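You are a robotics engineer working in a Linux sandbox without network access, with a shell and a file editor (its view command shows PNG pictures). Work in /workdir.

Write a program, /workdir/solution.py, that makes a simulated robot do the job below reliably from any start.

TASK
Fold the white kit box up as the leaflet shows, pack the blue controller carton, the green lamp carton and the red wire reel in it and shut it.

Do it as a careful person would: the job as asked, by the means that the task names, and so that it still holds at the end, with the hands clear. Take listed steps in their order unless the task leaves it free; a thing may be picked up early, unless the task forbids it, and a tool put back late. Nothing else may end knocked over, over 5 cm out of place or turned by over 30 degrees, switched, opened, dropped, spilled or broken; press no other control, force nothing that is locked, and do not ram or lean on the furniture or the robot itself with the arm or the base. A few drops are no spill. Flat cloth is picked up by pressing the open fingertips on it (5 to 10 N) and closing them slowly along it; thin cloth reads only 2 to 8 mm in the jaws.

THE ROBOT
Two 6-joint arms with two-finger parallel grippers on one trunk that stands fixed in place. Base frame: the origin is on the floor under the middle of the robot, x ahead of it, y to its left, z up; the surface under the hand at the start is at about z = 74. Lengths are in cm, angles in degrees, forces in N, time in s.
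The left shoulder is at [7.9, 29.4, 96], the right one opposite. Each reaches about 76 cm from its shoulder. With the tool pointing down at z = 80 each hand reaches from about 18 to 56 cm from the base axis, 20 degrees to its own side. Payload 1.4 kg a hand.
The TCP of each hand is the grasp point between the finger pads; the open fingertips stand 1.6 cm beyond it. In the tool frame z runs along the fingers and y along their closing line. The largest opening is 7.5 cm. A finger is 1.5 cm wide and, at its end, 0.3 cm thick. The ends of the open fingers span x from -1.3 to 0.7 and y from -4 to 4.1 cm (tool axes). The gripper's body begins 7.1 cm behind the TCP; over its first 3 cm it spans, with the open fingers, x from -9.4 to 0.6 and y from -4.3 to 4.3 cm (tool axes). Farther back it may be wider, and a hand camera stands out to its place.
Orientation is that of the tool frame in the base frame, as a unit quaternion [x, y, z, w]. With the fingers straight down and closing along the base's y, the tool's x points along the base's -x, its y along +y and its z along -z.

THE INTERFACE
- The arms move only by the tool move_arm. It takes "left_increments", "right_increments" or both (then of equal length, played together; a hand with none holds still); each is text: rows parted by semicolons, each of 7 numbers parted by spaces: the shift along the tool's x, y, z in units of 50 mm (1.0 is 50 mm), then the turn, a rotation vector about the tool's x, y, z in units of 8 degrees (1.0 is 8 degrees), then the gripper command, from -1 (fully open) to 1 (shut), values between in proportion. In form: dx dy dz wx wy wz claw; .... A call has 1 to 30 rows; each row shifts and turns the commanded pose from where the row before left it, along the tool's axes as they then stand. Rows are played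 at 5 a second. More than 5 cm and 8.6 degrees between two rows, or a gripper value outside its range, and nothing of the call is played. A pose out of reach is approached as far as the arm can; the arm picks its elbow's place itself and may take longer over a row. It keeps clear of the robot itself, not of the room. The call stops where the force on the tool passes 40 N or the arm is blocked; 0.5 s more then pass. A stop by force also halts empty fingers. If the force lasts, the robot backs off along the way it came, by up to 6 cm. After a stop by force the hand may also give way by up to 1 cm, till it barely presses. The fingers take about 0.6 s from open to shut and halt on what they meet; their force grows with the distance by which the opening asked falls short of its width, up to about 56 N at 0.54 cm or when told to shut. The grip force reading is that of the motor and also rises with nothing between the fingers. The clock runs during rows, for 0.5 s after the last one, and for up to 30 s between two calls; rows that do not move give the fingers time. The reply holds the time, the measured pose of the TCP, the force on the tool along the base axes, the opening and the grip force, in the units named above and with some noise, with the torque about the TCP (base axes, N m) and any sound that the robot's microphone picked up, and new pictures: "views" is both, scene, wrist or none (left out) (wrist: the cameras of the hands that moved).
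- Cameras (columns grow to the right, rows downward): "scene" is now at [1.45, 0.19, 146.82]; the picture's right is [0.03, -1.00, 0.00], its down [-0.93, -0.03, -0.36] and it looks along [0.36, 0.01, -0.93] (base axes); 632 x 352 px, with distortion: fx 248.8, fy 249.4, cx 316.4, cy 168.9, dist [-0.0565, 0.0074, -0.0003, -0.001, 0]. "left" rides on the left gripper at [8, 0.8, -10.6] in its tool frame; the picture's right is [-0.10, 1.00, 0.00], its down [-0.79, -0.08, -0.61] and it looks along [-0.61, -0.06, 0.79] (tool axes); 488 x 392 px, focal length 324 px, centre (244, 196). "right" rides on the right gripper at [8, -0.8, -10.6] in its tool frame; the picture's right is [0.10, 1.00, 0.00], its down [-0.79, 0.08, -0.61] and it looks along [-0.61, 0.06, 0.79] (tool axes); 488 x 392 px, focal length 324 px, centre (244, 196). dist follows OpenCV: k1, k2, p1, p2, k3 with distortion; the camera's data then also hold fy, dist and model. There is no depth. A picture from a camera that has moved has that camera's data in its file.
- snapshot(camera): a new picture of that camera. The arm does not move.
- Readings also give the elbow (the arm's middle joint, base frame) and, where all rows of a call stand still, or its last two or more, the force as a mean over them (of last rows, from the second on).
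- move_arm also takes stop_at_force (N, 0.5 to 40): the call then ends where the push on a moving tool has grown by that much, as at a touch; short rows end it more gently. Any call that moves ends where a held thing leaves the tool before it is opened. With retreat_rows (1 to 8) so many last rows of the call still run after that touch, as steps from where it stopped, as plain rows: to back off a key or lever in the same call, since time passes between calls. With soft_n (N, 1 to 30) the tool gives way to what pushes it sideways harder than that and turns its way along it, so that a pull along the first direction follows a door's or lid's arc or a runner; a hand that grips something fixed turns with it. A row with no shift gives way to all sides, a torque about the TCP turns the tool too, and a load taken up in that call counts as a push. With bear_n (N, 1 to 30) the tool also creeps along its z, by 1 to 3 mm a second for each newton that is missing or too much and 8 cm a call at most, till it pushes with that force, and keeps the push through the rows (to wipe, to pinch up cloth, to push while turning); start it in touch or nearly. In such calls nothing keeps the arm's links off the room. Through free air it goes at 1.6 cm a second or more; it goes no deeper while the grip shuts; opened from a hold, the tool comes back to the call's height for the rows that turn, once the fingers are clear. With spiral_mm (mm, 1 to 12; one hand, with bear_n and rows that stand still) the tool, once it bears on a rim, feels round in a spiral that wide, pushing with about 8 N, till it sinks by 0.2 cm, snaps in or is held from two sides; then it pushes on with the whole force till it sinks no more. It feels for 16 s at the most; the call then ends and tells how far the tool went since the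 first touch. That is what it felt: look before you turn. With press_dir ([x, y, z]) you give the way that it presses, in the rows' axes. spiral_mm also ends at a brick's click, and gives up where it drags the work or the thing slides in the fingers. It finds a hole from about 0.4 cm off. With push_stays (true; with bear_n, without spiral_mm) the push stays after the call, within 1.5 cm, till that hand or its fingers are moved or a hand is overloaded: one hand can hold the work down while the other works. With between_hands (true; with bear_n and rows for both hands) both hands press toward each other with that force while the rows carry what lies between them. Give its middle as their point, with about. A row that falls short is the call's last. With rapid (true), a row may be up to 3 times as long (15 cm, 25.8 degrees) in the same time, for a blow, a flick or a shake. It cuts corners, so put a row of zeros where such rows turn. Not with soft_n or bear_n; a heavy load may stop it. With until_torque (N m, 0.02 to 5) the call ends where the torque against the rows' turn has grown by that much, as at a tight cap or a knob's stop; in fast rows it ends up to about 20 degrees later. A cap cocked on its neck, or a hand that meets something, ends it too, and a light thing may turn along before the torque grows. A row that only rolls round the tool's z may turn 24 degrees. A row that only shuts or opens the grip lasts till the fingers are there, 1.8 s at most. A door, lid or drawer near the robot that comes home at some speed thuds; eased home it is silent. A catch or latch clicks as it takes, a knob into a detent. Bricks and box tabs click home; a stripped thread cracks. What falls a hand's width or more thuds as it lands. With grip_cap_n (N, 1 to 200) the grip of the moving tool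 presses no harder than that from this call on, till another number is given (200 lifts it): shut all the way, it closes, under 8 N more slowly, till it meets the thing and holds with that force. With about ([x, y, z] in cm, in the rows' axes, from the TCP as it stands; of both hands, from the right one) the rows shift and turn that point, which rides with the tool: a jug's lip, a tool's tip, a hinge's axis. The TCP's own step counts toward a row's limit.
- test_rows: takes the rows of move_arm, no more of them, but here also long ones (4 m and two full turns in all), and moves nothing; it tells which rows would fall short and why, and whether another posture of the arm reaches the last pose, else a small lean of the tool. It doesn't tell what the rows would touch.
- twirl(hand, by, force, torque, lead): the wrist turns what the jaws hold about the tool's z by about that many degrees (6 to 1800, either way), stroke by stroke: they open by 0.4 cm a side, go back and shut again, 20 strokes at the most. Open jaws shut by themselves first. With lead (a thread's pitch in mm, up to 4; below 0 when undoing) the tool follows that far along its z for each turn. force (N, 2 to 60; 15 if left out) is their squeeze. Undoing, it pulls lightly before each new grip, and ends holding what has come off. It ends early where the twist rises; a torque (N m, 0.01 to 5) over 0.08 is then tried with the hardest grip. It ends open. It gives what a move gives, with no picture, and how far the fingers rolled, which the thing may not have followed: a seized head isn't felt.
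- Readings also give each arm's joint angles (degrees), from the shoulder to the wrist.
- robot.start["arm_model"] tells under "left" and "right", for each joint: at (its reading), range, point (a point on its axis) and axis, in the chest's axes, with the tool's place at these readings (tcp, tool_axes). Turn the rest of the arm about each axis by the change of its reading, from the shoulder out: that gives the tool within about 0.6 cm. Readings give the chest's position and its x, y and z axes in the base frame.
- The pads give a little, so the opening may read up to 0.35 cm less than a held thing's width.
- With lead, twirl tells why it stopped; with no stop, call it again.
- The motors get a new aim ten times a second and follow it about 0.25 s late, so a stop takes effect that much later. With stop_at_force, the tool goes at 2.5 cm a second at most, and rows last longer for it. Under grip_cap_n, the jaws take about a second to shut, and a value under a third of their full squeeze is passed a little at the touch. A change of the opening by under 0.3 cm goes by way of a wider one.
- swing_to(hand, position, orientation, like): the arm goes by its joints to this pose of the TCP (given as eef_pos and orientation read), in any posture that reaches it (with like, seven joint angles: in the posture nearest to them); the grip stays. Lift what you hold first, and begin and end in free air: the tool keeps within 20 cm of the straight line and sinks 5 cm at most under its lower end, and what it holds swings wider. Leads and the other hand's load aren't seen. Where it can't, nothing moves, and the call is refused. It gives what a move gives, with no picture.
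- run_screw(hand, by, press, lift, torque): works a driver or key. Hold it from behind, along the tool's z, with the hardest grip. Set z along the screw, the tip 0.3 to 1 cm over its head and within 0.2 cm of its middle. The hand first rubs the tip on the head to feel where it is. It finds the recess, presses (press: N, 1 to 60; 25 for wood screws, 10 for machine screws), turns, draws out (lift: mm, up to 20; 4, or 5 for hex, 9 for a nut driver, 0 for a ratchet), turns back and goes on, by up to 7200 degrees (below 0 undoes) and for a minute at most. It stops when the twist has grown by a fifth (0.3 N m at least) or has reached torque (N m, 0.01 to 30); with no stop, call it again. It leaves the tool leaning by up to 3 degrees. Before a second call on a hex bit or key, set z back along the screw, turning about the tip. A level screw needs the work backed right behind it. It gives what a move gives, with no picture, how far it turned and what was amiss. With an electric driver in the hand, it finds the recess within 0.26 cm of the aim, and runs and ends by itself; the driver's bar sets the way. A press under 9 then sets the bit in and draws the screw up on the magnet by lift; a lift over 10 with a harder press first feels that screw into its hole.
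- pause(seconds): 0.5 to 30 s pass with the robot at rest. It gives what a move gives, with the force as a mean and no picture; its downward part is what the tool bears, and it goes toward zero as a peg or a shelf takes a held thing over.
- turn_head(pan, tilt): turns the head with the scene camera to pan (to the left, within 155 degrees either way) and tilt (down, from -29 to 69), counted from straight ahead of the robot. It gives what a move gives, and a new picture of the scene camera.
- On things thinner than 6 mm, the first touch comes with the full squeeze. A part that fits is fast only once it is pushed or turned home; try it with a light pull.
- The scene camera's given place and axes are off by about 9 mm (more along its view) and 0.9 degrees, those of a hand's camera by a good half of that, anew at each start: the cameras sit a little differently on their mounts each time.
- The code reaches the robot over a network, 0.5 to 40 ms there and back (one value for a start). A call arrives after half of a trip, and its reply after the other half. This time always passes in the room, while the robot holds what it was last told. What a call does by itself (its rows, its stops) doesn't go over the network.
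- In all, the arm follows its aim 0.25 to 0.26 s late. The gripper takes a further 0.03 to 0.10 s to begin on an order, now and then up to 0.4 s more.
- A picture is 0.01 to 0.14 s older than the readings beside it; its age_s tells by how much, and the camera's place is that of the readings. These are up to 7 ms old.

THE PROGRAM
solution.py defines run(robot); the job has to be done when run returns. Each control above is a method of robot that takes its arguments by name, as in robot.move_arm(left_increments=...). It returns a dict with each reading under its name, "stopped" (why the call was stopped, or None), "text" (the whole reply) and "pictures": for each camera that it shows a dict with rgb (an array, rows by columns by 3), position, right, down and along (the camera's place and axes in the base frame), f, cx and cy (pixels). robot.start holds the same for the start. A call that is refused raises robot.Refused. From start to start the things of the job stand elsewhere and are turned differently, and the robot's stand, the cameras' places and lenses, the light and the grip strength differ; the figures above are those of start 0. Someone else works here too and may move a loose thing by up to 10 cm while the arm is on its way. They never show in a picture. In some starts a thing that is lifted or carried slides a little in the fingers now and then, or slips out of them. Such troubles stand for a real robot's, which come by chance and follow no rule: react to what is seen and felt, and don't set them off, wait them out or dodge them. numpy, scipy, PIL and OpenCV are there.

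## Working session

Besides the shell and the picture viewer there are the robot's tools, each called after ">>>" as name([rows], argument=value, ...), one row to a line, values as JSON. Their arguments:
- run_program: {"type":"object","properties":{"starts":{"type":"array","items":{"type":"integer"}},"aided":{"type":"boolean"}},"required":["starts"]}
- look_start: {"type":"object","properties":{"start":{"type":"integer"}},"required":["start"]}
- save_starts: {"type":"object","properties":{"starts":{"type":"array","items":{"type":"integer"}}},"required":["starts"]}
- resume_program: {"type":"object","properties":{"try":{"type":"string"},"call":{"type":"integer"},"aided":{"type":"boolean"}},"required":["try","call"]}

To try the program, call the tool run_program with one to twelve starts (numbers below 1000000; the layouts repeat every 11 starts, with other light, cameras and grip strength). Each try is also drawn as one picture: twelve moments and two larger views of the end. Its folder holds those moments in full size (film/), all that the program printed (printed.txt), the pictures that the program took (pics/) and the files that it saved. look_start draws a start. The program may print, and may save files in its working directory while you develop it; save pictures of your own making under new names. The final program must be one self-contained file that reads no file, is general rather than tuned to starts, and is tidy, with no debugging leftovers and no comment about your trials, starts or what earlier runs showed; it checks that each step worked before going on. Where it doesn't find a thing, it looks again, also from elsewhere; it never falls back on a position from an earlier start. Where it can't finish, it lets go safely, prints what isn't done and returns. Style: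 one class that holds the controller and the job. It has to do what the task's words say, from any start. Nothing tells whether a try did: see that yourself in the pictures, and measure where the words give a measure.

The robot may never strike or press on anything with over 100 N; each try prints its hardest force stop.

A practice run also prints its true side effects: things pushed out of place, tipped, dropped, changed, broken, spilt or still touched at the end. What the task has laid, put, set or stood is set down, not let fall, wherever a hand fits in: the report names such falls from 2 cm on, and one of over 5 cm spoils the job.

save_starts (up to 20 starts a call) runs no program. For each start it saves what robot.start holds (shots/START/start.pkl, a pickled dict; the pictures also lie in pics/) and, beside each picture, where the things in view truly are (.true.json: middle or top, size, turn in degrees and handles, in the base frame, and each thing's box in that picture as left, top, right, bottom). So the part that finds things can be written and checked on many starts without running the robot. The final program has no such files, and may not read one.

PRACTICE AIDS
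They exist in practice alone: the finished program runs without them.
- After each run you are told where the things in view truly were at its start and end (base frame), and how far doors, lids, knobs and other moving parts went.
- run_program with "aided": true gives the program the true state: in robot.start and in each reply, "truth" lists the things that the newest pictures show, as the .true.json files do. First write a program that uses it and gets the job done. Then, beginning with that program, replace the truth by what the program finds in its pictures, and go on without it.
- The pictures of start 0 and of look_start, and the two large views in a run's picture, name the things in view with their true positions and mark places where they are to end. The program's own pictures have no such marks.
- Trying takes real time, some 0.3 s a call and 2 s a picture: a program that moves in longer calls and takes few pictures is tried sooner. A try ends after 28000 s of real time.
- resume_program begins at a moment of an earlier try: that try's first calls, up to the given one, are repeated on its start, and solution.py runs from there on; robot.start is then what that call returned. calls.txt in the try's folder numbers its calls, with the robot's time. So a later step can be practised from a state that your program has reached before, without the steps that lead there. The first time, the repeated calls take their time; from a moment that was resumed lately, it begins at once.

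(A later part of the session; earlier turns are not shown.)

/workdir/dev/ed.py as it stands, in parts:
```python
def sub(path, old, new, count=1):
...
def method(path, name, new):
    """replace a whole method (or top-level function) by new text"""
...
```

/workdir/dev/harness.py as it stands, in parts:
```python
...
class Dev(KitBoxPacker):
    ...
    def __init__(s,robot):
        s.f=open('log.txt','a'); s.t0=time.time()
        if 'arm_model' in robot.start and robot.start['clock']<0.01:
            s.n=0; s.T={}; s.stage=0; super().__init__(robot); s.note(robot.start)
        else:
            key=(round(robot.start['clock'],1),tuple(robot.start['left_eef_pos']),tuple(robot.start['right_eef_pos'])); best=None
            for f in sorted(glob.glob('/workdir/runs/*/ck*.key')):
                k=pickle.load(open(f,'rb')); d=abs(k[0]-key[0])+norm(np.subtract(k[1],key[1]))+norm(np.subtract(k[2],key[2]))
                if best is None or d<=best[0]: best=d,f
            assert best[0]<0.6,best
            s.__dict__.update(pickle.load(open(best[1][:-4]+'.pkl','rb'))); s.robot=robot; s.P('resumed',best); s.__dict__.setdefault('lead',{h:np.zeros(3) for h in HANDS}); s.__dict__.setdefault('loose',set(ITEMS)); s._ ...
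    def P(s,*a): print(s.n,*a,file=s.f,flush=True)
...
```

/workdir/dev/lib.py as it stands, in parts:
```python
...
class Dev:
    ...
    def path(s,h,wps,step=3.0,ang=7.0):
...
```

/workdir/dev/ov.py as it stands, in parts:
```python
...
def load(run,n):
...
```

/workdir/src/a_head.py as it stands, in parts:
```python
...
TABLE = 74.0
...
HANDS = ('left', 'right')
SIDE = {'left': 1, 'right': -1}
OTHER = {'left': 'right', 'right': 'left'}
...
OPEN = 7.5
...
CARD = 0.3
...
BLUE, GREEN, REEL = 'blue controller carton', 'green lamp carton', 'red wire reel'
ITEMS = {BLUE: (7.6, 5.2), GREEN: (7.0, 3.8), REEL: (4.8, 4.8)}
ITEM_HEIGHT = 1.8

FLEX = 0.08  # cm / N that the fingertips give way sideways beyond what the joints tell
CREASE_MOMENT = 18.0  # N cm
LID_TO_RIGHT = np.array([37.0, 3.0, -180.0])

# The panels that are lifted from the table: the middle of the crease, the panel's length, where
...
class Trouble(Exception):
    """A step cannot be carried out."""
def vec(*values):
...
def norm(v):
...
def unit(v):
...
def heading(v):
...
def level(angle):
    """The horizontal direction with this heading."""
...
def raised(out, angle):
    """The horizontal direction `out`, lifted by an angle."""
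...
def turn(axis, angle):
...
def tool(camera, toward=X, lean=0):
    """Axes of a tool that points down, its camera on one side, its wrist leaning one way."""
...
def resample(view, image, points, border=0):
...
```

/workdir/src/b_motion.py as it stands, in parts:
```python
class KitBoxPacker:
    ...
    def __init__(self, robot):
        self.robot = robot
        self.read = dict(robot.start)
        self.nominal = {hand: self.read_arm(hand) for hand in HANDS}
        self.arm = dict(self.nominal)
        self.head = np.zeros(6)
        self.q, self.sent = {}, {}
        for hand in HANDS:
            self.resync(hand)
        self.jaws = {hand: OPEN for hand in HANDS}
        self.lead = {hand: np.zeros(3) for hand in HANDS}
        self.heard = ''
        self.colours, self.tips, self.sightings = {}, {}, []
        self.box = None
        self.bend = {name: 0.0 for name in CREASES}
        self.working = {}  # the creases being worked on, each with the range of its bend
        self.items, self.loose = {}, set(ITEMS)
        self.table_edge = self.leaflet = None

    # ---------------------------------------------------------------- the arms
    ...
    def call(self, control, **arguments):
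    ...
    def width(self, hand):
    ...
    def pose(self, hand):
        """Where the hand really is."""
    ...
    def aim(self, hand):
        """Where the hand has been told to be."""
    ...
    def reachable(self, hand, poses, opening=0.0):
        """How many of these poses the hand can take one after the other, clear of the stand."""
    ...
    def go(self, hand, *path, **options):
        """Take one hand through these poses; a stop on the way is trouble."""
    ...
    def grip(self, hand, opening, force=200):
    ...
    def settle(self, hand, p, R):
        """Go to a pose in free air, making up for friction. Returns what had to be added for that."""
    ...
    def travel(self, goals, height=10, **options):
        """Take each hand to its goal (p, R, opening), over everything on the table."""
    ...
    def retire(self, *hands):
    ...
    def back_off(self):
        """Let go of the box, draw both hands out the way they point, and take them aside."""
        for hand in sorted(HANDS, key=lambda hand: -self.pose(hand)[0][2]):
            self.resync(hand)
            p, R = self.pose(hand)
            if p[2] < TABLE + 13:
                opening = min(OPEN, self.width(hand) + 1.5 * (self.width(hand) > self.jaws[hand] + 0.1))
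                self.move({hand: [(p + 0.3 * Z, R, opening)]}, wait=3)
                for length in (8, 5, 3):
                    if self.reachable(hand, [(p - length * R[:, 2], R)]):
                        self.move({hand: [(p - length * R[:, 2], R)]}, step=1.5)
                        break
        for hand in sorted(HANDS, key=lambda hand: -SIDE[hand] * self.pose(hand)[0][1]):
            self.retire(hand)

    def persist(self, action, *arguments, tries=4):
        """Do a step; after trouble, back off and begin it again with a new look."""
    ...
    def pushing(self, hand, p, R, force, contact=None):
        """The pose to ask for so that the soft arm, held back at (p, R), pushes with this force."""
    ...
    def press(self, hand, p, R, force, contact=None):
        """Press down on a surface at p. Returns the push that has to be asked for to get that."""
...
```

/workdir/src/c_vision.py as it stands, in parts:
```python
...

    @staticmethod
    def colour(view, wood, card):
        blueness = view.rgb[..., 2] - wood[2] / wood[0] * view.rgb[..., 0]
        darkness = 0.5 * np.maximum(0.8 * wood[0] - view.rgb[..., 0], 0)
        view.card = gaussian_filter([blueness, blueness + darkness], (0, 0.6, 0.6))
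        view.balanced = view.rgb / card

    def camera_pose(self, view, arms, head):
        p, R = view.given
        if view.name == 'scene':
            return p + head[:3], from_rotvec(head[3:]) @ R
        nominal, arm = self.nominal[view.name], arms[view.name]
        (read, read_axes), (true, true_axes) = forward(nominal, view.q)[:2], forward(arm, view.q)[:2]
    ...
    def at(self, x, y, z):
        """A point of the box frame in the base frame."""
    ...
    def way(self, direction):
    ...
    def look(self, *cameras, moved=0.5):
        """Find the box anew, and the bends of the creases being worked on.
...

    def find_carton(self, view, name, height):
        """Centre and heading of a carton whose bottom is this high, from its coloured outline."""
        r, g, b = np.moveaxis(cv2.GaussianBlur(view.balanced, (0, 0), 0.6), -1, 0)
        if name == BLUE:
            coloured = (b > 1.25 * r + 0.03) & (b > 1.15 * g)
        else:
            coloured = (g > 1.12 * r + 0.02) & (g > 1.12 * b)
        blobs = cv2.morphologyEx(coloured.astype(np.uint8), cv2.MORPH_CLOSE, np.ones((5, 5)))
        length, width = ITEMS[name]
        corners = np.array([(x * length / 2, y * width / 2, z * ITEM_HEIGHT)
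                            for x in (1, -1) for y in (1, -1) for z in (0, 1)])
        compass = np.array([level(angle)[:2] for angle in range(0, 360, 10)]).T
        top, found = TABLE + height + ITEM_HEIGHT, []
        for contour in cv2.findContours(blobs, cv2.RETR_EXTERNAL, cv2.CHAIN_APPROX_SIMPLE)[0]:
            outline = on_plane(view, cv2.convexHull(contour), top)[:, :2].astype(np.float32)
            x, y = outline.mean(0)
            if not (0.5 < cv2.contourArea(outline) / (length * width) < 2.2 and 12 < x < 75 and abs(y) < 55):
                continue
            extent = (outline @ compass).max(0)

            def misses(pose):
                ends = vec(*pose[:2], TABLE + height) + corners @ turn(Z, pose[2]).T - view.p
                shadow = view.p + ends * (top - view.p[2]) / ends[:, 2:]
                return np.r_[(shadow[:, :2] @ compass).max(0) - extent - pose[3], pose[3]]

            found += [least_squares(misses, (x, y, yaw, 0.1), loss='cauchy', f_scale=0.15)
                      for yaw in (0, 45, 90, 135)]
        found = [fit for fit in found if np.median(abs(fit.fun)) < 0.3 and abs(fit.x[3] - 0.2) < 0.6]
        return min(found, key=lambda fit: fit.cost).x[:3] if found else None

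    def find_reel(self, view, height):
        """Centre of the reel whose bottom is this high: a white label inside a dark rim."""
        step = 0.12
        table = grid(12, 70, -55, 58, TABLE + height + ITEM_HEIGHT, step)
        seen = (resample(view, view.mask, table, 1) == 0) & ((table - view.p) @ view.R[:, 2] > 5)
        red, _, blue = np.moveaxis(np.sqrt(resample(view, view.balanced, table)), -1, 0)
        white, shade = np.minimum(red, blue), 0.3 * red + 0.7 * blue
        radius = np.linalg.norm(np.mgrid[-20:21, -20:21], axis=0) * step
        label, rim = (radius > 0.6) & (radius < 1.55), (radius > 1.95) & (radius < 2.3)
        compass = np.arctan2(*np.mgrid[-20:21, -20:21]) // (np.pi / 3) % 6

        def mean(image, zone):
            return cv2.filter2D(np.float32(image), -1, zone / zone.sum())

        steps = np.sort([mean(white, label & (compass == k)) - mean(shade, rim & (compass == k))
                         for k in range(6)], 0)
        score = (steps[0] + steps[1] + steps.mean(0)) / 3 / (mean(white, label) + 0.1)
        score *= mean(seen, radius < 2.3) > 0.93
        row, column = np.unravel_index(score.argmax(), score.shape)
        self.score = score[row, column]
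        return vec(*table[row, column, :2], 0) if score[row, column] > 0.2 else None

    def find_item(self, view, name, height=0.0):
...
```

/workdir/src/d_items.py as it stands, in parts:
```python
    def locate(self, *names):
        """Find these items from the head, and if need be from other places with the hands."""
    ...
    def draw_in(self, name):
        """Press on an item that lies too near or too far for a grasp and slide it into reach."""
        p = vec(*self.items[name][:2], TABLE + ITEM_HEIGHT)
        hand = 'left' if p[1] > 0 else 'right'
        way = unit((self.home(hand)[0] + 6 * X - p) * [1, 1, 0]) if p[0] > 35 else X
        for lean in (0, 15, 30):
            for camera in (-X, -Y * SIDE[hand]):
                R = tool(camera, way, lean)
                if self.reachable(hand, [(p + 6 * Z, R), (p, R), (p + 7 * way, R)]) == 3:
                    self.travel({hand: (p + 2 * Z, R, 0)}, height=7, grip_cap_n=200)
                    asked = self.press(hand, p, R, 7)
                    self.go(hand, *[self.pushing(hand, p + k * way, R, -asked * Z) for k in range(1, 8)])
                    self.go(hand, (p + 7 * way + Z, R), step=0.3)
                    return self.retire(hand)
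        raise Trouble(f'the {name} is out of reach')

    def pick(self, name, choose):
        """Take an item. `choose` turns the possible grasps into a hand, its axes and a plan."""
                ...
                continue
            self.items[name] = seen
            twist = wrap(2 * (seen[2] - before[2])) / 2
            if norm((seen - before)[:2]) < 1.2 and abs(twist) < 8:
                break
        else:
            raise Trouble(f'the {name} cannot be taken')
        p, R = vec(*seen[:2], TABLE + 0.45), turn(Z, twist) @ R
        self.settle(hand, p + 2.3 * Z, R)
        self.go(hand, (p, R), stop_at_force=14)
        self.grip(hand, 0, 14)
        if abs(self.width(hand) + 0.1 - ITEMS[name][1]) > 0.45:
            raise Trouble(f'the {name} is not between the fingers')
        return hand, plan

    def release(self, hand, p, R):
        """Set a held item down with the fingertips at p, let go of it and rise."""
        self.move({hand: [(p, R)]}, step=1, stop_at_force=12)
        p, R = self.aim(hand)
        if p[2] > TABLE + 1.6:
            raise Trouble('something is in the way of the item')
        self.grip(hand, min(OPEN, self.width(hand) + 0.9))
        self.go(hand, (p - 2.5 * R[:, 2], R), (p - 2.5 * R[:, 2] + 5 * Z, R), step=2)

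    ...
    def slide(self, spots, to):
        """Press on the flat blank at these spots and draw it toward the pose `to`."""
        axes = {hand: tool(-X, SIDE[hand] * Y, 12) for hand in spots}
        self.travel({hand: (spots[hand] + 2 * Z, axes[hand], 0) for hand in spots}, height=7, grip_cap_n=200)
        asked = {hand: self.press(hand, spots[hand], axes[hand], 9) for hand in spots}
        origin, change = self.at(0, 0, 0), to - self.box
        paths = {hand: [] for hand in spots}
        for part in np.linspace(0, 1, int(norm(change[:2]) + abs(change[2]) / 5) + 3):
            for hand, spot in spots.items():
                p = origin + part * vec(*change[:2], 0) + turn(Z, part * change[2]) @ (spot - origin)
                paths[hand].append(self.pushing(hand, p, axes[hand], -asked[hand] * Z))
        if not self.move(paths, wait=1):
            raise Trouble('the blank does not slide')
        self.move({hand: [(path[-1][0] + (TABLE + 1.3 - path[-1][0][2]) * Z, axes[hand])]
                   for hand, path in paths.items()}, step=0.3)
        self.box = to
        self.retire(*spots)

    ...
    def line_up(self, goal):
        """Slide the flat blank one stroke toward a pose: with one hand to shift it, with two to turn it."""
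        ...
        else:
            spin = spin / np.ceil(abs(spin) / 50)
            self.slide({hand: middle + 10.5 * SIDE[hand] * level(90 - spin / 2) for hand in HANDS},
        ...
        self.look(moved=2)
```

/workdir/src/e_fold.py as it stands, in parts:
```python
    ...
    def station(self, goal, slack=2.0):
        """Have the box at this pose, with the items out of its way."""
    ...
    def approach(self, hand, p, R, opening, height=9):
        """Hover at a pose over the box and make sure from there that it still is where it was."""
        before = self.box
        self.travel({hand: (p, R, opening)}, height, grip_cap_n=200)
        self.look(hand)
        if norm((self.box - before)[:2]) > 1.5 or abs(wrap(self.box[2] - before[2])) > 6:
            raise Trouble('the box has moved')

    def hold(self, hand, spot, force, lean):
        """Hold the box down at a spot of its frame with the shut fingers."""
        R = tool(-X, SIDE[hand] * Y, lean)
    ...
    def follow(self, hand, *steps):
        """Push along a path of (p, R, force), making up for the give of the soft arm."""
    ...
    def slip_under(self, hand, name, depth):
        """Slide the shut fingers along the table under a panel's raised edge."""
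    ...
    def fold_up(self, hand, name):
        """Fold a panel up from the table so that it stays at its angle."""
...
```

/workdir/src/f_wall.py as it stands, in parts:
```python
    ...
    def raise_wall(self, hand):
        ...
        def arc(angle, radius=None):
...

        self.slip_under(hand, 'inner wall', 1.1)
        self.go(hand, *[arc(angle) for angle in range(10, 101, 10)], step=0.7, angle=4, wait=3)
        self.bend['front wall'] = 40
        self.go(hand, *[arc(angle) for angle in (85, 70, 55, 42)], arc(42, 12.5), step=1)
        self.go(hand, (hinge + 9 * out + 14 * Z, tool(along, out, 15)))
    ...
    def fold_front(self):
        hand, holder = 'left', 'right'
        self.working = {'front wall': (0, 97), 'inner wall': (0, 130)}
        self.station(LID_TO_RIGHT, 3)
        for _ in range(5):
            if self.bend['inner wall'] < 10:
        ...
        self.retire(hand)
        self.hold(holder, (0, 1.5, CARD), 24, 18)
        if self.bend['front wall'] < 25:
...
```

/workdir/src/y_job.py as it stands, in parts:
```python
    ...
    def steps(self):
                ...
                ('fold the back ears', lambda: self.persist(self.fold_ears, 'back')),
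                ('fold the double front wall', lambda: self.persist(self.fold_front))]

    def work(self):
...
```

```bash
cd /workdir; cat > /tmp/e.py <<'E'
import sys; sys.path.insert(0,'dev')
from ed import *
# ---- vision
sub('src/c_vision.py','''    def find_carton(self, view, name, height):
        """Centre and heading of a carton whose bottom is this high, from its coloured outline."""
        r, g, b = np.moveaxis(cv2.GaussianBlur(view.balanced, (0, 0), 0.6), -1, 0)
        if name == BLUE:
            coloured = (b > 1.25 * r + 0.03) & (b > 1.15 * g)
        else:
            coloured = (g > 1.12 * r + 0.02) & (g > 1.12 * b)
        blobs = cv2.morphologyEx(coloured.astype(np.uint8), cv2.MORPH_CLOSE, np.ones((5, 5)))
''','''    @staticmethod
    def coloured(view, name):
        """The pixels that have a carton's colour."""
        r, g, b = np.moveaxis(cv2.GaussianBlur(view.balanced, (0, 0), 0.6), -1, 0)
        if name == BLUE:
            return np.uint8((b > 1.25 * r + 0.03) & (b > 1.15 * g))
        return np.uint8((g > 1.12 * r + 0.02) & (g > 1.12 * b))

    def find_carton(self, view, name, height):
        """Centre and heading of a carton whose bottom is this high, from its coloured outline."""
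        blobs = cv2.morphologyEx(self.coloured(view, name), cv2.MORPH_CLOSE, np.ones((5, 5)))
''')
sub('src/c_vision.py','''        seen = (resample(view, view.mask, table, 1) == 0) & ((table - view.p) @ view.R[:, 2] > 5)
''','''        seen = resample(view, view.mask | self.coloured(view, GREEN), table, 1) == 0
        seen &= (table - view.p) @ view.R[:, 2] > 5
''')
sub('src/c_vision.py','''        self.score = score[row, column]
        return vec(*table[row, column, :2], 0) if score[row, column] > 0.2 else None''','''        self.score = score[row, column]
        return vec(*table[row, column, :2], 0) if score[row, column] > 0.23 else None''')
# ---- constants
sub('src/a_head.py','''ITEM_HEIGHT = 1.8
''','''ITEM_HEIGHT = 1.8
# Where the items go, from the middle of the inside; y counts toward the end that the reel goes to.
PLACES = {BLUE: (-4.1, 0), GREEN: (3.1, -2.35), REEL: (3.4, 2.45)}
''')
sub('src/a_head.py','''LID_TO_RIGHT = np.array([37.0, 3.0, -180.0])
''','''# Poses of the box (x, y, yaw) in which the hands reach the panels that are worked on.
LID_TO_RIGHT = np.array([37.0, 3.0, -180.0])
LID_TO_ROBOT = np.array([48.0, 0.0, 90.0])
PACKING = np.array([35.5, 1.5, -180.0])
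''')
sub('src/b_motion.py','''        self.items, self.loose = {}, set(ITEMS)
''','''        self.items, self.loose = {}, set(ITEMS)
        self.carrying = self.reel_end = None
''')
sub('src/b_motion.py','''        """Let go of the box, draw both hands out the way they point, and take them aside."""
''','''        """Put back an item that is carried, let go of the box and take both hands aside."""
        if self.carrying:
            (hand, p, R), self.carrying = self.carrying, None
            if self.width(hand) > 3:
                self.travel({hand: (p + 1.5 * Z, R, 0)}, height=7.5)
                self.release(hand, p, R)
''')
# ---- items
sub('src/d_items.py','for lean in (0, 15, 30):','for lean in (15, 30, 0):')
sub('src/d_items.py','''        self.settle(hand, p + 2.3 * Z, R)
        self.go(hand, (p, R), stop_at_force=14)
''','''        self.go(hand, (p + self.settle(hand, p + 2.3 * Z, R), R), stop_at_force=14)
''')
sub('src/d_items.py','''            raise Trouble(f'the {name} is not between the fingers')
''','''            raise Trouble(f'the {name} is not between the fingers')
        self.carrying = hand, p, R
''')
sub('src/d_items.py','''        self.grip(hand, min(OPEN, self.width(hand) + 0.9))
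''','''        self.carrying = None
        self.grip(hand, min(OPEN, self.width(hand) + 0.9))
''')
sub('src/d_items.py','''        origin, change = self.at(0, 0, 0), to - self.box
''','''        origin, change = self.at(0, 0, 0), to - self.box
        change += (14 * np.sign(change[2]) * Z if len(spots) > 1 else 1.5 * unit(change))  # the arms give
''')
sub('src/d_items.py','spin = spin / np.ceil(abs(spin) / 50)','spin = spin / np.ceil(abs(spin) / 46)')
# ---- wall
sub('src/f_wall.py','''        self.slip_under(hand, 'inner wall', 1.1)
        self.go(hand, *[arc(angle) for angle in range(10, 101, 10)], step=0.7, angle=4, wait=3)
        self.bend['front wall'] = 40
''','''        self.slip_under(hand, 'inner wall', 1.1)
        self.bend['front wall'], self.working = 40, {'front wall': (0, 97), 'inner wall': (0, 130)}
        self.go(hand, *[arc(angle) for angle in range(10, 101, 10)], step=0.7, angle=4, wait=3)
''')
sub('src/f_wall.py','''        self.working = {'front wall': (0, 97), 'inner wall': (0, 130)}
        self.station(LID_TO_RIGHT, 3)
''','''        if not self.bend['front wall']:
            self.working = {'inner wall': (0, 130)}
        self.station(LID_TO_RIGHT, 3)
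''')
sub('src/f_wall.py',"self.hold(holder, (0, 1.5, CARD), 24, 18)","self.hold(holder, (0, 0.4, CARD), 24, 29)")
open('src/g_pack.py','w').write('''
    # ---------------------------------------------------------------- the lid's panels and the packing

    def fold_flap(self):
        self.working = {'flap': (0, 112)}
        self.station(LID_TO_RIGHT, 3)
        self.fold_up('right', 'flap')

    def fold_wing(self, side):
        self.working = {side + ' wing': (0, 112)}
        self.station(LID_TO_ROBOT)
        self.fold_up(OTHER[side], side + ' wing')

    def packing_pose(self, name, hand, R):
        """The pose in which a hand that has taken an item with the axes R sets it down in the box."""
        x, y = PLACES[name]
        camera = self.way({BLUE: -SIDE[hand] * Y, GREEN: X, REEL: self.reel_end * Y}[name])
        return self.at(x, 0.25 + self.reel_end * y, CARD + 0.5), turn(Z, heading(camera) - heading(R[:, 0])) @ R

    def packing_grasp(self, name, grasps):
        for hand, R in grasps:
            p, axes = self.packing_pose(name, hand, R)
            if self.reachable(hand, [(p + 7 * Z, axes), (p, axes)]) == 2:
                return hand, R, R
        return None

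    def pack(self, name):
        self.working = {}
        self.station(PACKING)
        self.locate(*self.loose)
        self.reel_end = self.reel_end or -np.sign(self.items[REEL][1])
        hand, taken = self.pick(name, lambda grasps: self.packing_grasp(name, grasps))
        p, R = self.packing_pose(name, hand, taken)
        self.travel({hand: (vec(*p[:2], TABLE + 6.9), R, 0)}, height=6.9)
        self.check_place(hand)
        view = self.view(hand)
        view.mask[:] = 0
        tip = self.pose(hand)[0]
        seen = self.find_item(view, name, tip[2] - TABLE - 0.45)
        if seen is None or norm(seen[:2] - tip[:2]) > 2.5:
            raise Trouble(f'the {name} has shifted in the fingers')
        p, R = self.packing_pose(name, hand, taken)
        along = level(heading(R[:, 0]))
        p -= along * (along[:2] @ (seen[:2] - tip[:2]))
        self.release(hand, p + self.settle(hand, p + 6.1 * Z, R), R)
        self.loose.remove(name)
        seen = self.find_item(self.view(hand), name, CARD)
        self.retire(hand)
''')
sub('src/e_fold.py','''        before = self.box
        self.travel({hand: (p, R, opening)}, height, grip_cap_n=200)
        self.look(hand)
''','''        self.travel({hand: (p, R, opening)}, height, grip_cap_n=200)
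        self.check_place(hand)

    def check_place(self, hand):
        before = self.box
        self.look(hand)
''')
open('src/h_lid.py','w').write('''
    # ---------------------------------------------------------------- the lid

    def lift_lid(self, hand):
        """Lift the lid by a wing, which breaks the back wall's crease, and let it sink back."""
        hinge, out = self.at(0, 6.65, CARD / 2), self.way(Y)

        def wing(angle):
            return hinge + self.way(8.2 * X) + 11.5 * raised(out, angle) + 1.7 * raised(out, angle + 90), tool(out)

        p, R = wing(self.bend['back wall'])
        self.travel({hand: (p + 4.5 * Z, R, 3.5)}, height=9)
        self.go(hand, (p + self.settle(hand, p + 3.3 * Z, R), R), stop_at_force=12)
        self.grip(hand, 0, 12)
        self.go(hand, *[wing(angle) for angle in np.linspace(self.bend['back wall'], 58, 8)], step=1.2)
        self.call('pause', seconds=1.5)
        self.bend['back wall'] = 27
        self.go(hand, *[wing(angle) for angle in np.linspace(58, 27, 4)], step=1.2)
        self.grip(hand, 3)
        self.go(hand, (wing(27)[0] + 4.5 * Z, R), (self.at(6, 24, 16), tool(out + self.way(X), out, 20)))
        self.look(hand)

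    def on_lid(self, angle, radius=5.5, lean=20, force=None):
        """The pose and the push of a fingertip behind the lid, when that stands at this angle."""
        out = self.way(Y)
        normal = raised(out, angle + 90)
        p = (self.at(0, 6.65, CARD / 2) + 5.1 * raised(out, min(angle, 90))
             + radius * raised(out, angle) - 0.3 * normal)
        return p, tool(self.way(X), out, lean), (force or 19 / (radius + 5.1 * (angle <= 90))) * normal

    def swing_lid(self, hand):
        """Get under the lid, stand the back wall up and bring the lid over the box."""
        hinge, out = self.at(0, 6.65, CARD / 2), self.way(Y)
        R = tool(self.way(X), out, 42)

        def flank(angle):
            return hinge + 17.15 * raised(out, angle) + 4 * R[:, 2] - 0.96 * raised(out, 138), R

        self.go(hand, (self.at(0, 30, 12), R, 0), grip_cap_n=200)
        self.go(hand, (flank(18)[0] + 5 * out, R), flank(18), step=2)
        self.bend.update({'back wall': 51, 'lid': 50})
        self.go(hand, *[flank(angle) for angle in (30, 40, 50, 58)], step=1.2)
        self.lead[hand] = np.zeros(3)
        self.follow(hand, *[self.on_lid(*part) for part in (
            (70, 7.5, 42), (80, 6.5, 40), (90, 6, 35), (100, 6, 30), (112, 6, 25), (124, 6), (133, 6), (144,))])

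    def tuck(self, hand, pusher):
        """Bend the flap in with one hand so that it passes inside the front wall, and shut the lid."""
        out = self.way(Y)
        R = tool(self.way(X), -out, 22)

        def on_flap(angle):
            edge = self.at(0, 6.65, 5.25) + 12.25 * raised(out, 151) + 4.3 * raised(out, 151 + angle)
            return edge + 1.6 * R[:, 2] - 0.55 * raised(out, 22), R, 0.08 * max(0, angle - 55) * raised(out, 241 + angle)

        p, axes = self.pose(hand)
        self.go(hand, (p + 0.7 * Z, axes), (self.at(0, -10.5, 8.5), R), step=1)
        self.follow(pusher, self.on_lid(151))
        self.settle(hand, on_flap(50)[0] - 1.2 * out + 0.5 * Z, R)
        self.follow(hand, *[on_flap(angle) for angle in (58, 70, 82, 94, 106)])
        self.follow(pusher, *[self.on_lid(angle, force=force) for angle, force in ((156, 3.3), (160, 5), (164, 7), (168, 8))])
        self.go(hand, (self.at(0, -8, 7), R), (self.at(0, -14, 12), R), step=1)
        self.follow(pusher, *[self.on_lid(angle, force=8) for angle in (173, 178, 182)])
        self.call('pause', seconds=2)
        self.bend.update({'back wall': 88, 'lid': 93, 'flap': 87})
        p, R = self.aim(pusher)
        self.go(pusher, (p + 5 * Z, R), step=1)

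    def shut_lid(self):
        hand, holder = 'right', 'left'
        self.working = {'back wall': (0, 97), 'lid': (0, 100)}
        self.station(PACKING, 2.5)
        self.hold(holder, (0, -6.3, 5.4), 26, 32, 4 * self.way(Y))
        for _ in range(3):
            if self.bend['back wall'] < 18:
                self.lift_lid(hand)
        self.swing_lid(hand)
        self.tuck(holder, hand)
        self.retire(*HANDS)
        self.call('pause', seconds=10)
        self.look()
''')
method('src/e_fold.py','hold','''
    def hold(self, hand, spot, force, lean, sideways=0.0):
        """Hold the box down at a spot of its frame with the shut fingers."""
        R = tool(-X, SIDE[hand] * Y, lean)
        self.approach(hand, self.at(*spot[:2], max(7, spot[2] + 4)) - 2 * R[:, 2], R, 0)
        p = self.at(*spot)
        p += self.settle(hand, p + 1.2 * Z, R) * [1, 1, 0]
        asked = self.press(hand, p, R, force)
        if np.any(sideways):
            self.go(hand, self.pushing(hand, p, R, sideways - asked * Z), step=0.4)
''')
sub('src/y_job.py',"""lambda: self.persist(self.fold_front))]""","""lambda: self.persist(self.fold_front)),
                ('fold the flap', lambda: self.persist(self.fold_flap)),
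                ('fold the right wing', lambda: self.persist(self.fold_wing, 'right')),
                ('fold the left wing', lambda: self.persist(self.fold_wing, 'left')),
                *[(f'pack the {name}', lambda name=name: self.persist(self.pack, name)) for name in ITEMS],
                ('shut the lid', lambda: self.persist(self.shut_lid))]""")
sub('dev/harness.py',"s.__dict__.setdefault('working',{});","s.__dict__.setdefault('working',{}); s.__dict__.setdefault('carrying',None); s.__dict__.setdefault('reel_end',None);")
E
python3 /tmp/e.py; cat dev/build.py; python3 dev/build.py; python3 -c "
import sys; sys.path.insert(0,'dev'); import harness"; cat > solution.py <<'E'
import sys; sys.path.insert(0,'/workdir/dev')
from harness import *
def run(robot):
    s=Dev(robot); s.verbose=True; s.strict=True; s.watch=['front wall','wall top','inner wall','flap','left wing','right wing']; s.until=9
    s.work()
E
```

```text
import glob
open('/workdir/dev/box.py','w').write(''.join(open(f).read() for f in sorted(glob.glob('/workdir/src/*.py'))))
```

>>> resume_program(try="055_start2", call=408, aided=true)

```text
start 2: the program ran to its end; ended at 1316 s after 359 calls; force stops 0; side effects: none; picture: runs/057_start2/film.png
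truly, at the start (base frame, cm): white kit box middle [37.2, 7.1, 74.1], turned -94.0 degrees; blue controller carton middle [22.4, 28.5, 74.9], turned -149.0 degrees; white kit box inside top [37.4, 7.1, 74.3], turned -94.0 degrees; green lamp carton middle [21.4, -28.6, 74.9], turned -104.0 degrees; red wire reel middle [54.5, -27.0, 74.9], turned -81.0 degrees; white kit box front wall middle [28.0, 7.7, 74.1], turned to -0.0 degrees (shut 90.0, open 0.0); white kit box wall top middle [25.1, 7.8, 74.1], turned to -0.0 degrees (shut 90.0, open 0.0); white kit box left front ear middle [28.7, 18.8, 74.1], turned to -0.0 degrees (shut 90.0, open 0.0); white kit box inner wall middle [22.3, 8.0, 74.1], turned to -0.0 degrees (shut 90.0, open 0.0); white kit box right front ear middle [27.3, -3.5, 74.1], turned to -0.0 degrees (shut 90.0, open 0.0); white kit box right side middle [36.5, -4.1, 74.1], turned to -0.0 degrees (shut 90.0, open 0.0); white kit box left side middle [37.9, 18.3, 74.1], turned to -0.0 degrees (shut 90.0, open 0.0); white kit box back wall middle [46.4, 6.5, 74.1], turned to -0.0 degrees (shut 90.0, open 0.0); white kit box right back ear middle [45.7, -4.7, 74.1], turned to 0.0 degrees (shut 90.0, open 0.0); white kit box left back ear middle [47.1, 17.7, 74.1], turned to 0.0 degrees (shut 90.0, open 0.0); white kit box lid middle [55.1, 6.0, 74.1], turned to -0.0 degrees (shut 90.0, open 0.0)
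truly, at the end (base frame, cm): white kit box middle [47.1, 0.6, 74.2], turned 92.0 degrees; blue controller carton middle [32.2, 37.7, 74.9], turned -178.0 degrees; white kit box inside top [46.9, 0.6, 74.3], turned 92.0 degrees; green lamp carton middle [32.8, -37.7, 74.9], turned -178.0 degrees; red wire reel middle [42.6, -37.6, 74.9], turned -170.0 degrees; white kit box left lid wing middle [29.2, -8.3, 76.0], turned to 91.1 degrees (shut 90.0, open 0.0); white kit box right lid wing middle [28.6, 8.1, 76.0], turned to 88.4 degrees (shut 90.0, open 0.0); white kit box right back ear middle [40.5, 6.4, 77.0], turned to 87.9 degrees (shut 90.0, open 0.0); white kit box right side middle [46.8, 9.5, 76.7], turned to 84.7 degrees (shut 90.0, open 0.0); white kit box left back ear middle [40.8, -5.5, 76.8], turned to 84.7 degrees (shut 90.0, open 0.0); white kit box left side middle [47.5, -8.1, 76.7], turned to 88.2 degrees (shut 90.0, open 0.0); white kit box lid middle [29.2, -0.1, 74.2], turned to 0.0 degrees (shut 90.0, open 0.0); white kit box lid flap middle [21.9, -0.4, 75.9], turned to 57.8 degrees (shut 90.0, open 0.0); white kit box right front ear middle [53.3, 6.8, 77.0], turned to 88.0 degrees (shut 90.0, open 0.0); white kit box back wall middle [37.9, 0.2, 74.2], turned to -0.0 degrees (shut 90.0, open 0.0); white kit box left front ear middle [53.9, -4.9, 76.8], turned to 85.1 degrees (shut 90.0, open 0.0)
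truly, parts that move: white kit box front wall turns from 90 (shut) to 0 (open) degrees: -0 at the start, -0.2 to 86.4 on the way, 26.9 at the end; white kit box wall top turns from 90 (shut) to 0 (open) degrees: -0 at the start, -0.7 to 84.2 on the way, 45.8 at the end; white kit box left front ear turns from 90 (shut) to 0 (open) degrees: -0 at the start, -0 to 93.9 on the way, 85.1 at the end; white kit box inner wall turns from 90 (shut) to 0 (open) degrees: -0 at the start, -0 to 41.2 on the way, 15.7 at the end; white kit box right front ear turns from 90 (shut) to 0 (open) degrees: -0 at the start, -0 to 89.1 on the way, 88 at the end; white kit box right side turns from 90 (shut) to 0 (open) degrees: -0 at the start, -0 to 85.2 on the way, 84.7 at the end; white kit box left side turns from 90 (shut) to 0 (open) degrees: -0 at the start, -0 to 90.5 on the way, 88.2 at the end; white kit box back wall turns from 90 (shut) to 0 (open) degrees: -0 at the start, -0.3 to 0.1 on the way, -0 at the end
```

```bash
cd /workdir; grep -nE "MARK|TROUBLE|FAILED" runs/057_start2/log.txt; awk '$1>=440 && $1<=520' runs/057_start2/log.txt | sed 's/ FL=-\?0 LW=-\?0 RW=-\?0//' | cut -c1-150
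```

```text
113:526 MARK 6 fold the double front wall clock 941.9 real 178
161:577 MARK 7 fold the flap clock 1023.2 real 242
259:679 MARK 8 fold the right wing clock 1183.8 real 362
342:767 MARK 9 fold the left wing clock 1316.2 real 466
440 fold_front/pinch l[  0.2 -15.   -0.2] F[-2 -5 25] w6.3 FW=-0 WT=1 IW=7 FL=0 LW=1 RW=0 B36.0,2.6,-180 t0
441 fold_front/pinch l[  0.3 -14.7  -0.3] F[-3 -2 24] w5.5 FW=-0 WT=1 IW=7 FL=0 LW=1 RW=0 B36.0,2.6,-180 t0
442 fold_front/pinch l[  0.3 -14.6  -0. ] F[-3 -3 26] w5.5 FW=-0 WT=2 IW=12 FL=0 LW=1 RW=0 B36.0,2.6,-180 t0
443 fold_front/pinch l[  0.2 -14.6   0.2] F[-2 -2 26] w5.5 FW=-0 WT=4 IW=15 FL=0 LW=1 RW=0 B36.0,2.6,-180 t0
444 fold_front/pinch l[  0.1 -14.5   0.5] F[-1 -2 25] w5.4 FW=-0 WT=6 IW=18 FL=0 LW=1 RW=0 B36.0,2.6,-180 t0
445 fold_front/pinch l[  0.2 -14.5   0.7] F[-1 -1 24] w5.1 FW=-0 WT=6 IW=22 FL=0 LW=1 RW=0 B36.0,2.6,-180 t0
446 fold_front/pinch l[  0.2 -14.5   0.8] F[-2  0 25] w5.0 FW=-0 WT=6 IW=26 FL=0 LW=1 RW=0 B36.0,2.6,-180 t0
447 fold_front/pinch l[  0.2 -14.3   1. ] F[ 0  1 25] w5.0 FW=-0 WT=6 IW=31 FL=0 LW=1 RW=0 B36.0,2.6,-180 t0
448 fold_front/pinch l[  0.3 -14.4   1.2] F[-4  3 25] w5.0 FW=-0 WT=6 IW=36 FL=0 LW=1 RW=0 B36.0,2.6,-180 t0
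449 fold_front/pinch l[  0.3 -14.4   1.3] F[ 1 -1 23] w4.5 FW=-0 WT=5 IW=41 FL=0 LW=1 RW=0 B36.0,2.6,-180 t0
450 fold_front/pinch l[  0.3 -14.3   1.3] F[ 1 -1 23] w4.5 FW=-0 WT=4 IW=41 FL=0 LW=1 RW=0 B36.0,2.6,-180 t0
451 fold_front/pinch l[ -0.3 -14.7   2.5] F[ 0  0 -2] w6.4 FW=-0 WT=-1 IW=18 FL=0 LW=1 RW=0 B36.0,2.2,179 t0
452 fold_front/pinch l[ -0.1 -15.1   7. ] F[-4  0 -1] w6.4 FW=-0 WT=-1 IW=18 FL=0 LW=1 RW=0 B36.0,2.2,179 t0
454 look l 0.85 box [  36.6    1.9 -181.3] err [ 0.6 -0.3 -0.3] IW=16 RS=85 RF=88 RB=89 LS=93(87) LF=84 LB=85
455 retire/travel FW=-0 WT=-1 IW=18 FL=0 LW=1 RW=0 B36.0,2.2,179 t0
456 approach/travel r[-0.3  1.6  9. ] F[0 0 2] w0.0 FW=-0 WT=-1 IW=18 FL=0 LW=1 RW=0 B36.0,2.2,179 t0
458 look r 0.86 box [  36.6    2.  -181.3] err [ 0.6 -0.2 -0.3] IW=17 RS=85 RF=89 RB=88 LS=92(87) LF=84 LB=84
459 hold/settle r[-0.1  0.8  1.7] F[0 0 1] w0.0 FW=-0 WT=-1 IW=18 FL=0 LW=1 RW=0 B36.0,2.2,179 t0
460 hold/settle r[0.1 0.4 1.4] F[2 2 0] w0.0 FW=-0 WT=-1 IW=18 FL=0 LW=1 RW=0 B36.0,2.2,179 t0
461 hold/press r[0.1 0.3 0.4] F[0 0 2] w0.0 FW=-0 WT=-1 IW=18 FL=0 LW=1 RW=0 B36.0,2.2,179 t0
462 hold/press r[ 0.3  0.5 -0.1] F[ 1  6 24] w0.0 FW=0 WT=-1 IW=18 FL=0 LW=1 RW=0 B35.9,2.2,179 t0
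463 slip_under/travel l[  0.1 -18.7   2. ] F[1 0 2] w0.0 FW=0 WT=-1 IW=18 FL=0 LW=1 RW=0 B36.0,2.2,179 t0
464 slip_under/settle l[  0.1 -18.8   0.4] F[ 0 -1  1] w0.0 FW=0 WT=-1 IW=18 FL=0 LW=1 RW=0 B36.0,2.2,179 t0
465 raise_wall/slip_under l[  0.4 -16.5  -0. ] F[-2 -5  0] w0.0 FW=0 WT=-0 IW=18 FL=0 LW=1 RW=0 B36.0,2.2,179 t0
466 fold_front/raise_wall l[ 0.1 -5.   8.8] F[ 1 -2  2] w0.0 FW=86 WT=8 IW=31 FL=0 LW=1 RW=0 B36.0,2.2,179 t0
467 fold_front/raise_wall l[ 0.1 -5.   8.8] F[ 2 -2  2] w0.0 FW=86 WT=8 IW=31 FL=0 LW=1 RW=0 B36.0,2.2,179 t0
468 fold_front/raise_wall l[  0.2 -15.8   8.1] F[ 0  1 -1] w0.0 FW=43 WT=1 IW=20 FL=0 LW=1 RW=0 B36.0,2.2,179 t0
469 fold_front/raise_wall l[ -0.4 -15.1  14. ] F[ 0  0 -1] w0.0 FW=43 WT=1 IW=20 FL=0 LW=1 RW=0 B36.0,2.2,179 t0
471 look l 0.56 box [  36.5    1.9 -181. ] err [ 0.5 -0.3 -0. ] FW=49(43) IW=7(20) RS=86 RF=88 RB=88 LS=93(87) LF=84 LB=84
472 form_top/travel l[  0.1 -14.2  10.6] F[0 1 0] w3.0 FW=43 WT=1 IW=20 FL=0 LW=1 RW=0 B36.0,2.3,179 t0
473 form_top/settle l[  0.2 -13.8   9.7] F[ 0 -1  1] w3.0 FW=43 WT=1 IW=20 FL=0 LW=1 RW=0 B36.0,2.3,179 t0
474 form_top/settle l[  0.1 -13.7   9.5] F[ 3 -1  1] w3.0 FW=43 WT=1 IW=20 FL=0 LW=1 RW=0 B36.0,2.3,179 t0
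475 fold_front/form_top l[-0.1 -9.3  3.6] F[1 0 2] w3.0 FW=43 WT=1 IW=20 FL=0 LW=1 RW=0 B36.0,2.3,179 t0
476 form_top/grip l[-0.1 -9.3  3.5] F[ 0 -1  4] w0.3 FW=54 WT=2 IW=4 FL=0 LW=1 RW=0 B36.0,2.3,179 t0
477 fold_front/form_top l[-0.  -9.8  3. ] F[-1 -7 17] w0.3 FW=48 WT=4 IW=4 FL=0 LW=1 RW=0 B36.0,2.3,179 t0
478 fold_front/form_top l[  0.  -10.3   2.3] F[ -2 -11  22] w0.4 FW=38 WT=13 IW=7 FL=0 LW=1 RW=0 B36.0,2.3,179 t0
479 fold_front/form_top l[ -0.  -10.9   1.4] F[ 1 -8 19] w0.6 FW=24 WT=21 IW=9 FL=0 LW=1 RW=0 B36.0,2.3,179 t0
480 fold_front/form_top l[  0.  -11.1   1.1] F[-3 -7 15] w0.7 FW=19 WT=41 IW=9 FL=0 LW=1 RW=0 B36.0,2.2,179 t0
481 fold_front/form_top l[  0.  -11.3   0.8] F[-1 -5 12] w0.9 FW=13 WT=62 IW=10 FL=0 LW=1 RW=0 B36.0,2.2,179 t0
482 fold_front/form_top l[  0.  -11.4   0.7] F[ 1 -4 10] w0.9 FW=10 WT=79 IW=9 FL=0 LW=1 RW=0 B36.0,2.2,179 t0
483 fold_front/form_top l[  0.1 -11.7   0.5] F[ 2 -6  5] w0.3 FW=5 WT=84 IW=15 FL=0 LW=1 RW=0 B36.0,2.2,179 t0
484 fold_front/form_top l[  0.1 -11.7   0.6] F[ 3 -5  4] w0.3 r[ 0.3  0.4 -0.2] F[ 0  4 23] w0.0 FW=5 WT=84 IW=15 FL=0 LW=1 RW=0 B36.0,2.2,179 t0
485 fold_front/form_top l[  0.  -11.2   2.4] F[-2  0  0] w0.3 FW=26 WT=59 IW=9 FL=0 LW=1 RW=0 B36.0,2.2,179 t0
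486 form_top/grip l[  0.1 -10.6   2.5] F[-1  0  0] w3.0 FW=26 WT=46 IW=12 FL=0 LW=1 RW=0 B36.0,2.2,179 t0
487 fold_front/form_top l[-0.2 -8.4 10.8] F[ 1  0 -1] w3.0 FW=28 WT=46 IW=16 FL=0 LW=1 RW=0 B36.0,2.3,179 t0
488 fold_front/form_top l[  0.1 -15.6  13.7] F[-4  1 -1] w3.0 FW=28 WT=46 IW=16 FL=0 LW=1 RW=0 B36.0,2.3,179 t0
490 look l 0.75 box [  36.6    1.8 -181.3] err [ 0.6 -0.5 -0.3] FW=27 WT=45 IW=118(16) RS=84 RF=89 RB=87 LS=92(86) LF=84 LB=84
491 roll_over/travel l[ 0.1 -7.1  5.6] F[1 0 2] w0.0 FW=28 WT=46 IW=16 FL=0 LW=1 RW=0 B36.0,2.3,179 t0
492 roll_over/settle l[ 0.1 -7.   2.7] F[0 0 1] w0.0 FW=28 WT=46 IW=16 FL=0 LW=1 RW=0 B36.0,2.3,179 t0
493 roll_over/settle l[ 0.  -7.1  2.5] F[ 3 -2  0] w0.0 FW=28 WT=46 IW=16 FL=0 LW=1 RW=0 B36.0,2.3,179 t0
494 fold_front/roll_over l[ 0.2 -6.2  1.4] F[ 1 -1  2] w1.5 FW=28 WT=46 IW=16 FL=0 LW=1 RW=0 B36.0,2.3,179 t0
495 fold_front/roll_over l[ 0.2 -6.2  1.4] F[ 1 -1  2] w1.5 FW=28 WT=46 IW=16 FL=0 LW=1 RW=0 B36.0,2.3,179 t0
496 fold_front/roll_over l[ 0.2 -6.2  1.4] F[ 1 -1  1] w1.4 FW=28 WT=46 IW=16 FL=0 LW=1 RW=0 B36.0,2.3,179 t0
497 fold_front/roll_over l[ 0.2 -6.1  1.4] F[ 2 -1  1] w1.4 FW=28 WT=46 IW=16 FL=0 LW=1 RW=0 B36.0,2.3,179 t0
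498 fold_front/roll_over l[ 0.2 -6.1  1.4] F[ 1 -1  2] w1.3 FW=28 WT=46 IW=16 FL=0 LW=1 RW=0 B36.0,2.3,179 t0
499 fold_front/roll_over l[ 0.2 -6.2  1.4] F[-1  0  1] w1.2 FW=28 WT=46 IW=16 FL=0 LW=1 RW=0 B36.0,2.3,179 t0
500 fold_front/roll_over l[ 0.2 -6.2  1.3] F[-1  1  0] w1.2 FW=28 WT=46 IW=16 FL=0 LW=1 RW=0 B36.0,2.3,179 t0
501 fold_front/roll_over l[ 0.2 -6.2  1.3] F[0 0 0] w1.1 FW=28 WT=46 IW=16 FL=0 LW=1 RW=0 B36.0,2.3,179 t0
502 fold_front/roll_over l[ 0.3 -6.3  1.3] F[1 0 1] w1.0 FW=28 WT=46 IW=16 FL=0 LW=1 RW=0 B36.0,2.3,179 t0
503 fold_front/roll_over l[ 0.3 -6.3  1.3] F[-1  1  0] w1.0 FW=28 WT=46 IW=16 FL=0 LW=1 RW=0 B36.0,2.3,179 t0
504 roll_over/grip l[ 0.2 -6.3  1.3] F[ 4 -2  1] w0.0 FW=28 WT=46 IW=16 FL=0 LW=1 RW=0 B36.0,2.3,179 t0
505 roll_over/grip l[ 0.3 -6.3  1.3] F[ 4 -2  0] w0.0 FW=28 WT=46 IW=16 FL=0 LW=1 RW=0 B36.0,2.3,179 t0
506 fold_front/lift_off r[0.2 0.3 0.6] F[-1 -1 -1] w0.0 FW=28 WT=46 IW=16 FL=0 LW=1 RW=0 B36.0,2.3,179 t0
507 fold_front/lift_off r[0.1 1.5 6.1] F[-1  0 -2] w0.0 FW=28 WT=46 IW=16 FL=0 LW=1 RW=0 B36.0,2.3,179 t0
508 retire/travel FW=28 WT=46 IW=16 FL=0 LW=1 RW=0 B36.0,2.3,179 t0
509 latch/grip l[ 0.3 -6.3  1.3] F[0 0 1] w0.0 FW=28 WT=46 IW=16 FL=0 LW=1 RW=0 B36.0,2.3,179 t0
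510 fold_front/latch l[-0.1 -6.1  1.3] F[ 4 -3  0] w0.0 FW=28 WT=46 IW=16 FL=0 LW=1 RW=0 B36.4,2.2,178 t0
511 fold_front/latch l[-0.  -6.2  1.2] F[ 2 -2  2] w0.0 FW=28 WT=46 IW=16 FL=0 LW=1 RW=0 B36.4,2.2,178 t0
512 fold_front/latch l[ 0.  -6.1  1.2] F[ 3 -3  1] w0.0 FW=28 WT=46 IW=16 FL=0 LW=1 RW=0 B36.4,2.2,178 t0
513 fold_front/latch l[ 0.1 -6.1  1.3] F[ 3 -2  0] w0.0 FW=28 WT=46 IW=16 FL=0 LW=1 RW=0 B36.4,2.2,178 t0
514 fold_front/latch l[ 0.3 -6.3  1.1] F[-3  3 -1] w0.0 FW=28 WT=46 IW=16 FL=0 LW=1 RW=0 B36.4,2.2,178 t0
515 fold_front/latch l[ 0.3 -6.3  1.1] F[-4  1 -1] w0.0 FW=28 WT=46 IW=16 FL=0 LW=1 RW=0 B36.4,2.2,178 t0
516 fold_front/latch l[-0.  -6.   1.5] F[ 3 -2  0] w0.0 FW=28 WT=46 IW=16 FL=0 LW=1 RW=0 B36.4,2.2,178 t0
517 fold_front/latch l[-0.1 -6.   1.4] F[ 2 -2  0] w0.0 FW=28 WT=46 IW=16 FL=0 LW=1 RW=0 B36.4,2.2,178 t0
518 fold_front/latch l[-0.1 -6.   1.3] F[ 4 -2  1] w0.0 FW=28 WT=46 IW=16 FL=0 LW=1 RW=0 B36.4,2.2,178 t0
519 fold_front/latch l[ 0.2 -6.3  1.1] F[-3  1 -2] w0.0 FW=28 WT=46 IW=16 FL=0 LW=1 RW=0 B36.4,2.2,178 t0
520 latch/grip l[ 0.1 -6.3  1. ] F[-3  2 -2] w2.6 FW=28 WT=46 IW=16 FL=0 LW=1 RW=0 B36.4,2.2,178 t0
```

```bash
cd /workdir; python3 dev/ov.py 057 470,471,489,490 true
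```

```text
(no output)
```

View /workdir/tmp/a.png

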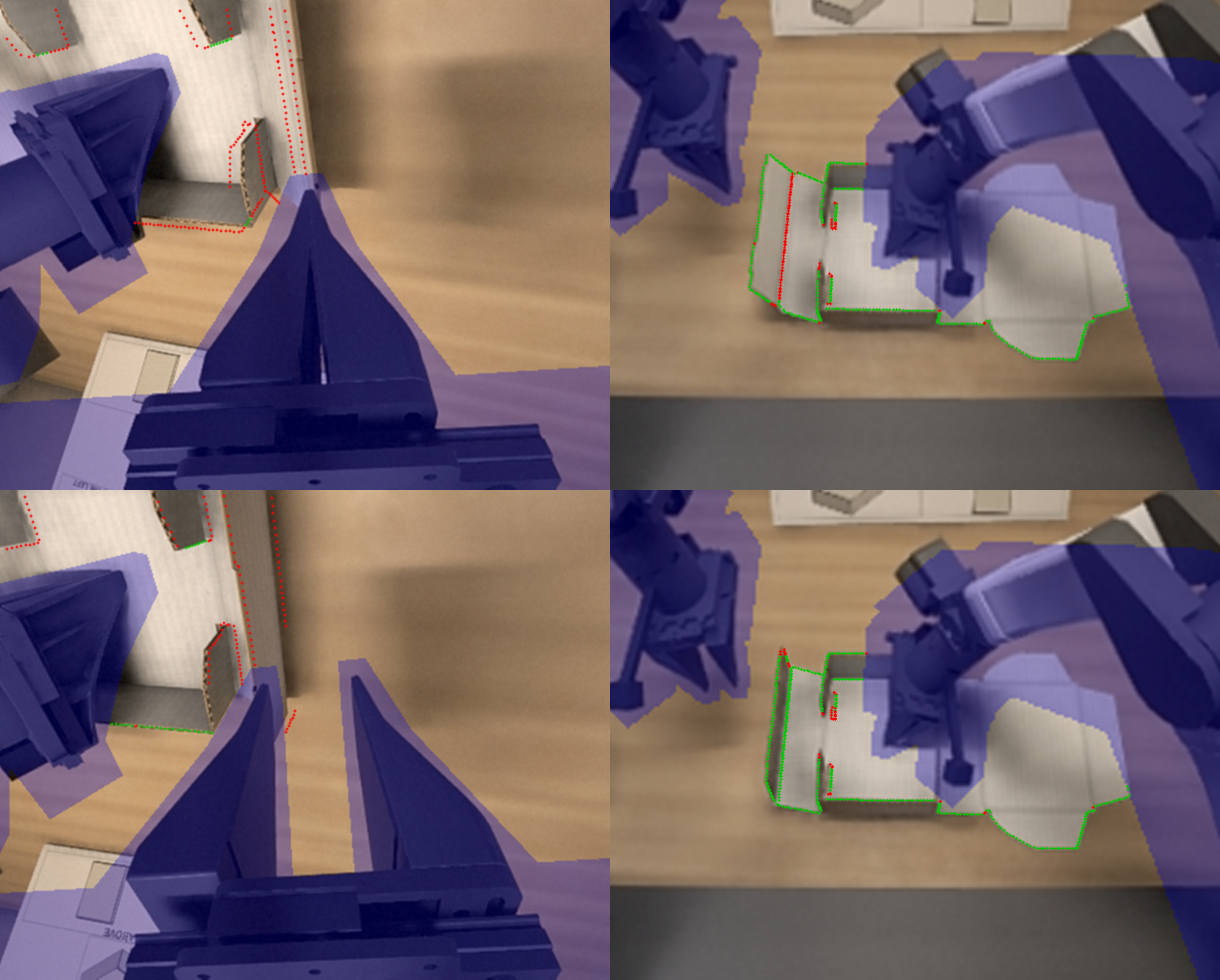

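```bash
cd /workdir; ls runs/057_start2/pics | head -30 | tr '\n' ' '; sed -n '468,472p;488,491p' runs/057_start2/calls.txt | cut -c1-150; for f in runs/057_start2/pics/*left.json; do python3 -c "
import json,sys; d=json.load(open('$f')); print('$f'[-13:], d.get('age_s'), d['position'])"; done | head -12; python3 dev/lk.py 057 '470,471/FW:0:97,IW:0:130' '489,490/FW:0:97,IW:0:130'
```

```text
464_scene.json 464_scene.png 466_left.json 466_left.png 467_scene.json 467_scene.png 484_left.json 484_left.png 485_scene.json 485_scene.png 487_left.json 487_left.png 488_scene.json 488_scene.png 508_left.json 508_left.png 509_scene.json 509_scene.png 512_right.json 512_right.png 513_scene.json 513_scene.png 525_left.json 525_left.png 526_scene.json 526_scene.png 544_left.json 544_left.png 545_scene.json 545_scene.png 468 852.1 s move_arm
469 853.2 s move_arm
470 853.2 s snapshot
471 853.3 s snapshot
472 858.9 s move_arm
488 885.4 s move_arm
489 885.4 s snapshot
490 885.5 s snapshot
491 891.5 s move_arm
466_left.json 0.097 [28.68, 18.42, 94.31]
484_left.json 0.096 [28.64, 18.15, 94.2]
487_left.json 0.096 [28.78, 18.06, 94.48]
508_left.json 0.115 [29.18, 18.19, 94.22]
525_left.json 0.102 [29.36, 21.83, 100.33]
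544_left.json 0.089 [29.05, 21.25, 100.42]
579_left.json 0.106 [29.56, 9.21, 98.75]
610_left.json 0.116 [29.23, -5.25, 94.14]
680_left.json 0.107 [20.06, 15.75, 95.56]
683_left.json 0.098 [20.39, 10.81, 94.63]
703_left.json 0.102 [20.2, 10.58, 94.53]
732_left.json 0.098 [19.93, 15.01, 95.62]
470 look l 0.69 box [  36.5    2.  -180.9] err [ 0.5 -0.2  0.1] FW=50(43) IW=3(20) RS=86 RF=88 RB=88 LS=89(87) LF=85 LB=85
   3.7s
489 look l 0.83 box [  36.6    1.7 -181.4] err [ 0.6 -0.6 -0.4] FW=26 WT=46 IW=125(16) RS=85 RF=89 RB=88 LS=88 LF=86 LB=85
   2.4sException ignored on flushing sys.stdout:
BrokenPipeError: [Errno 32] Broken pipe
Exception ignored on flushing sys.stdout:
BrokenPipeError: [Errno 32] Broken pipe
```

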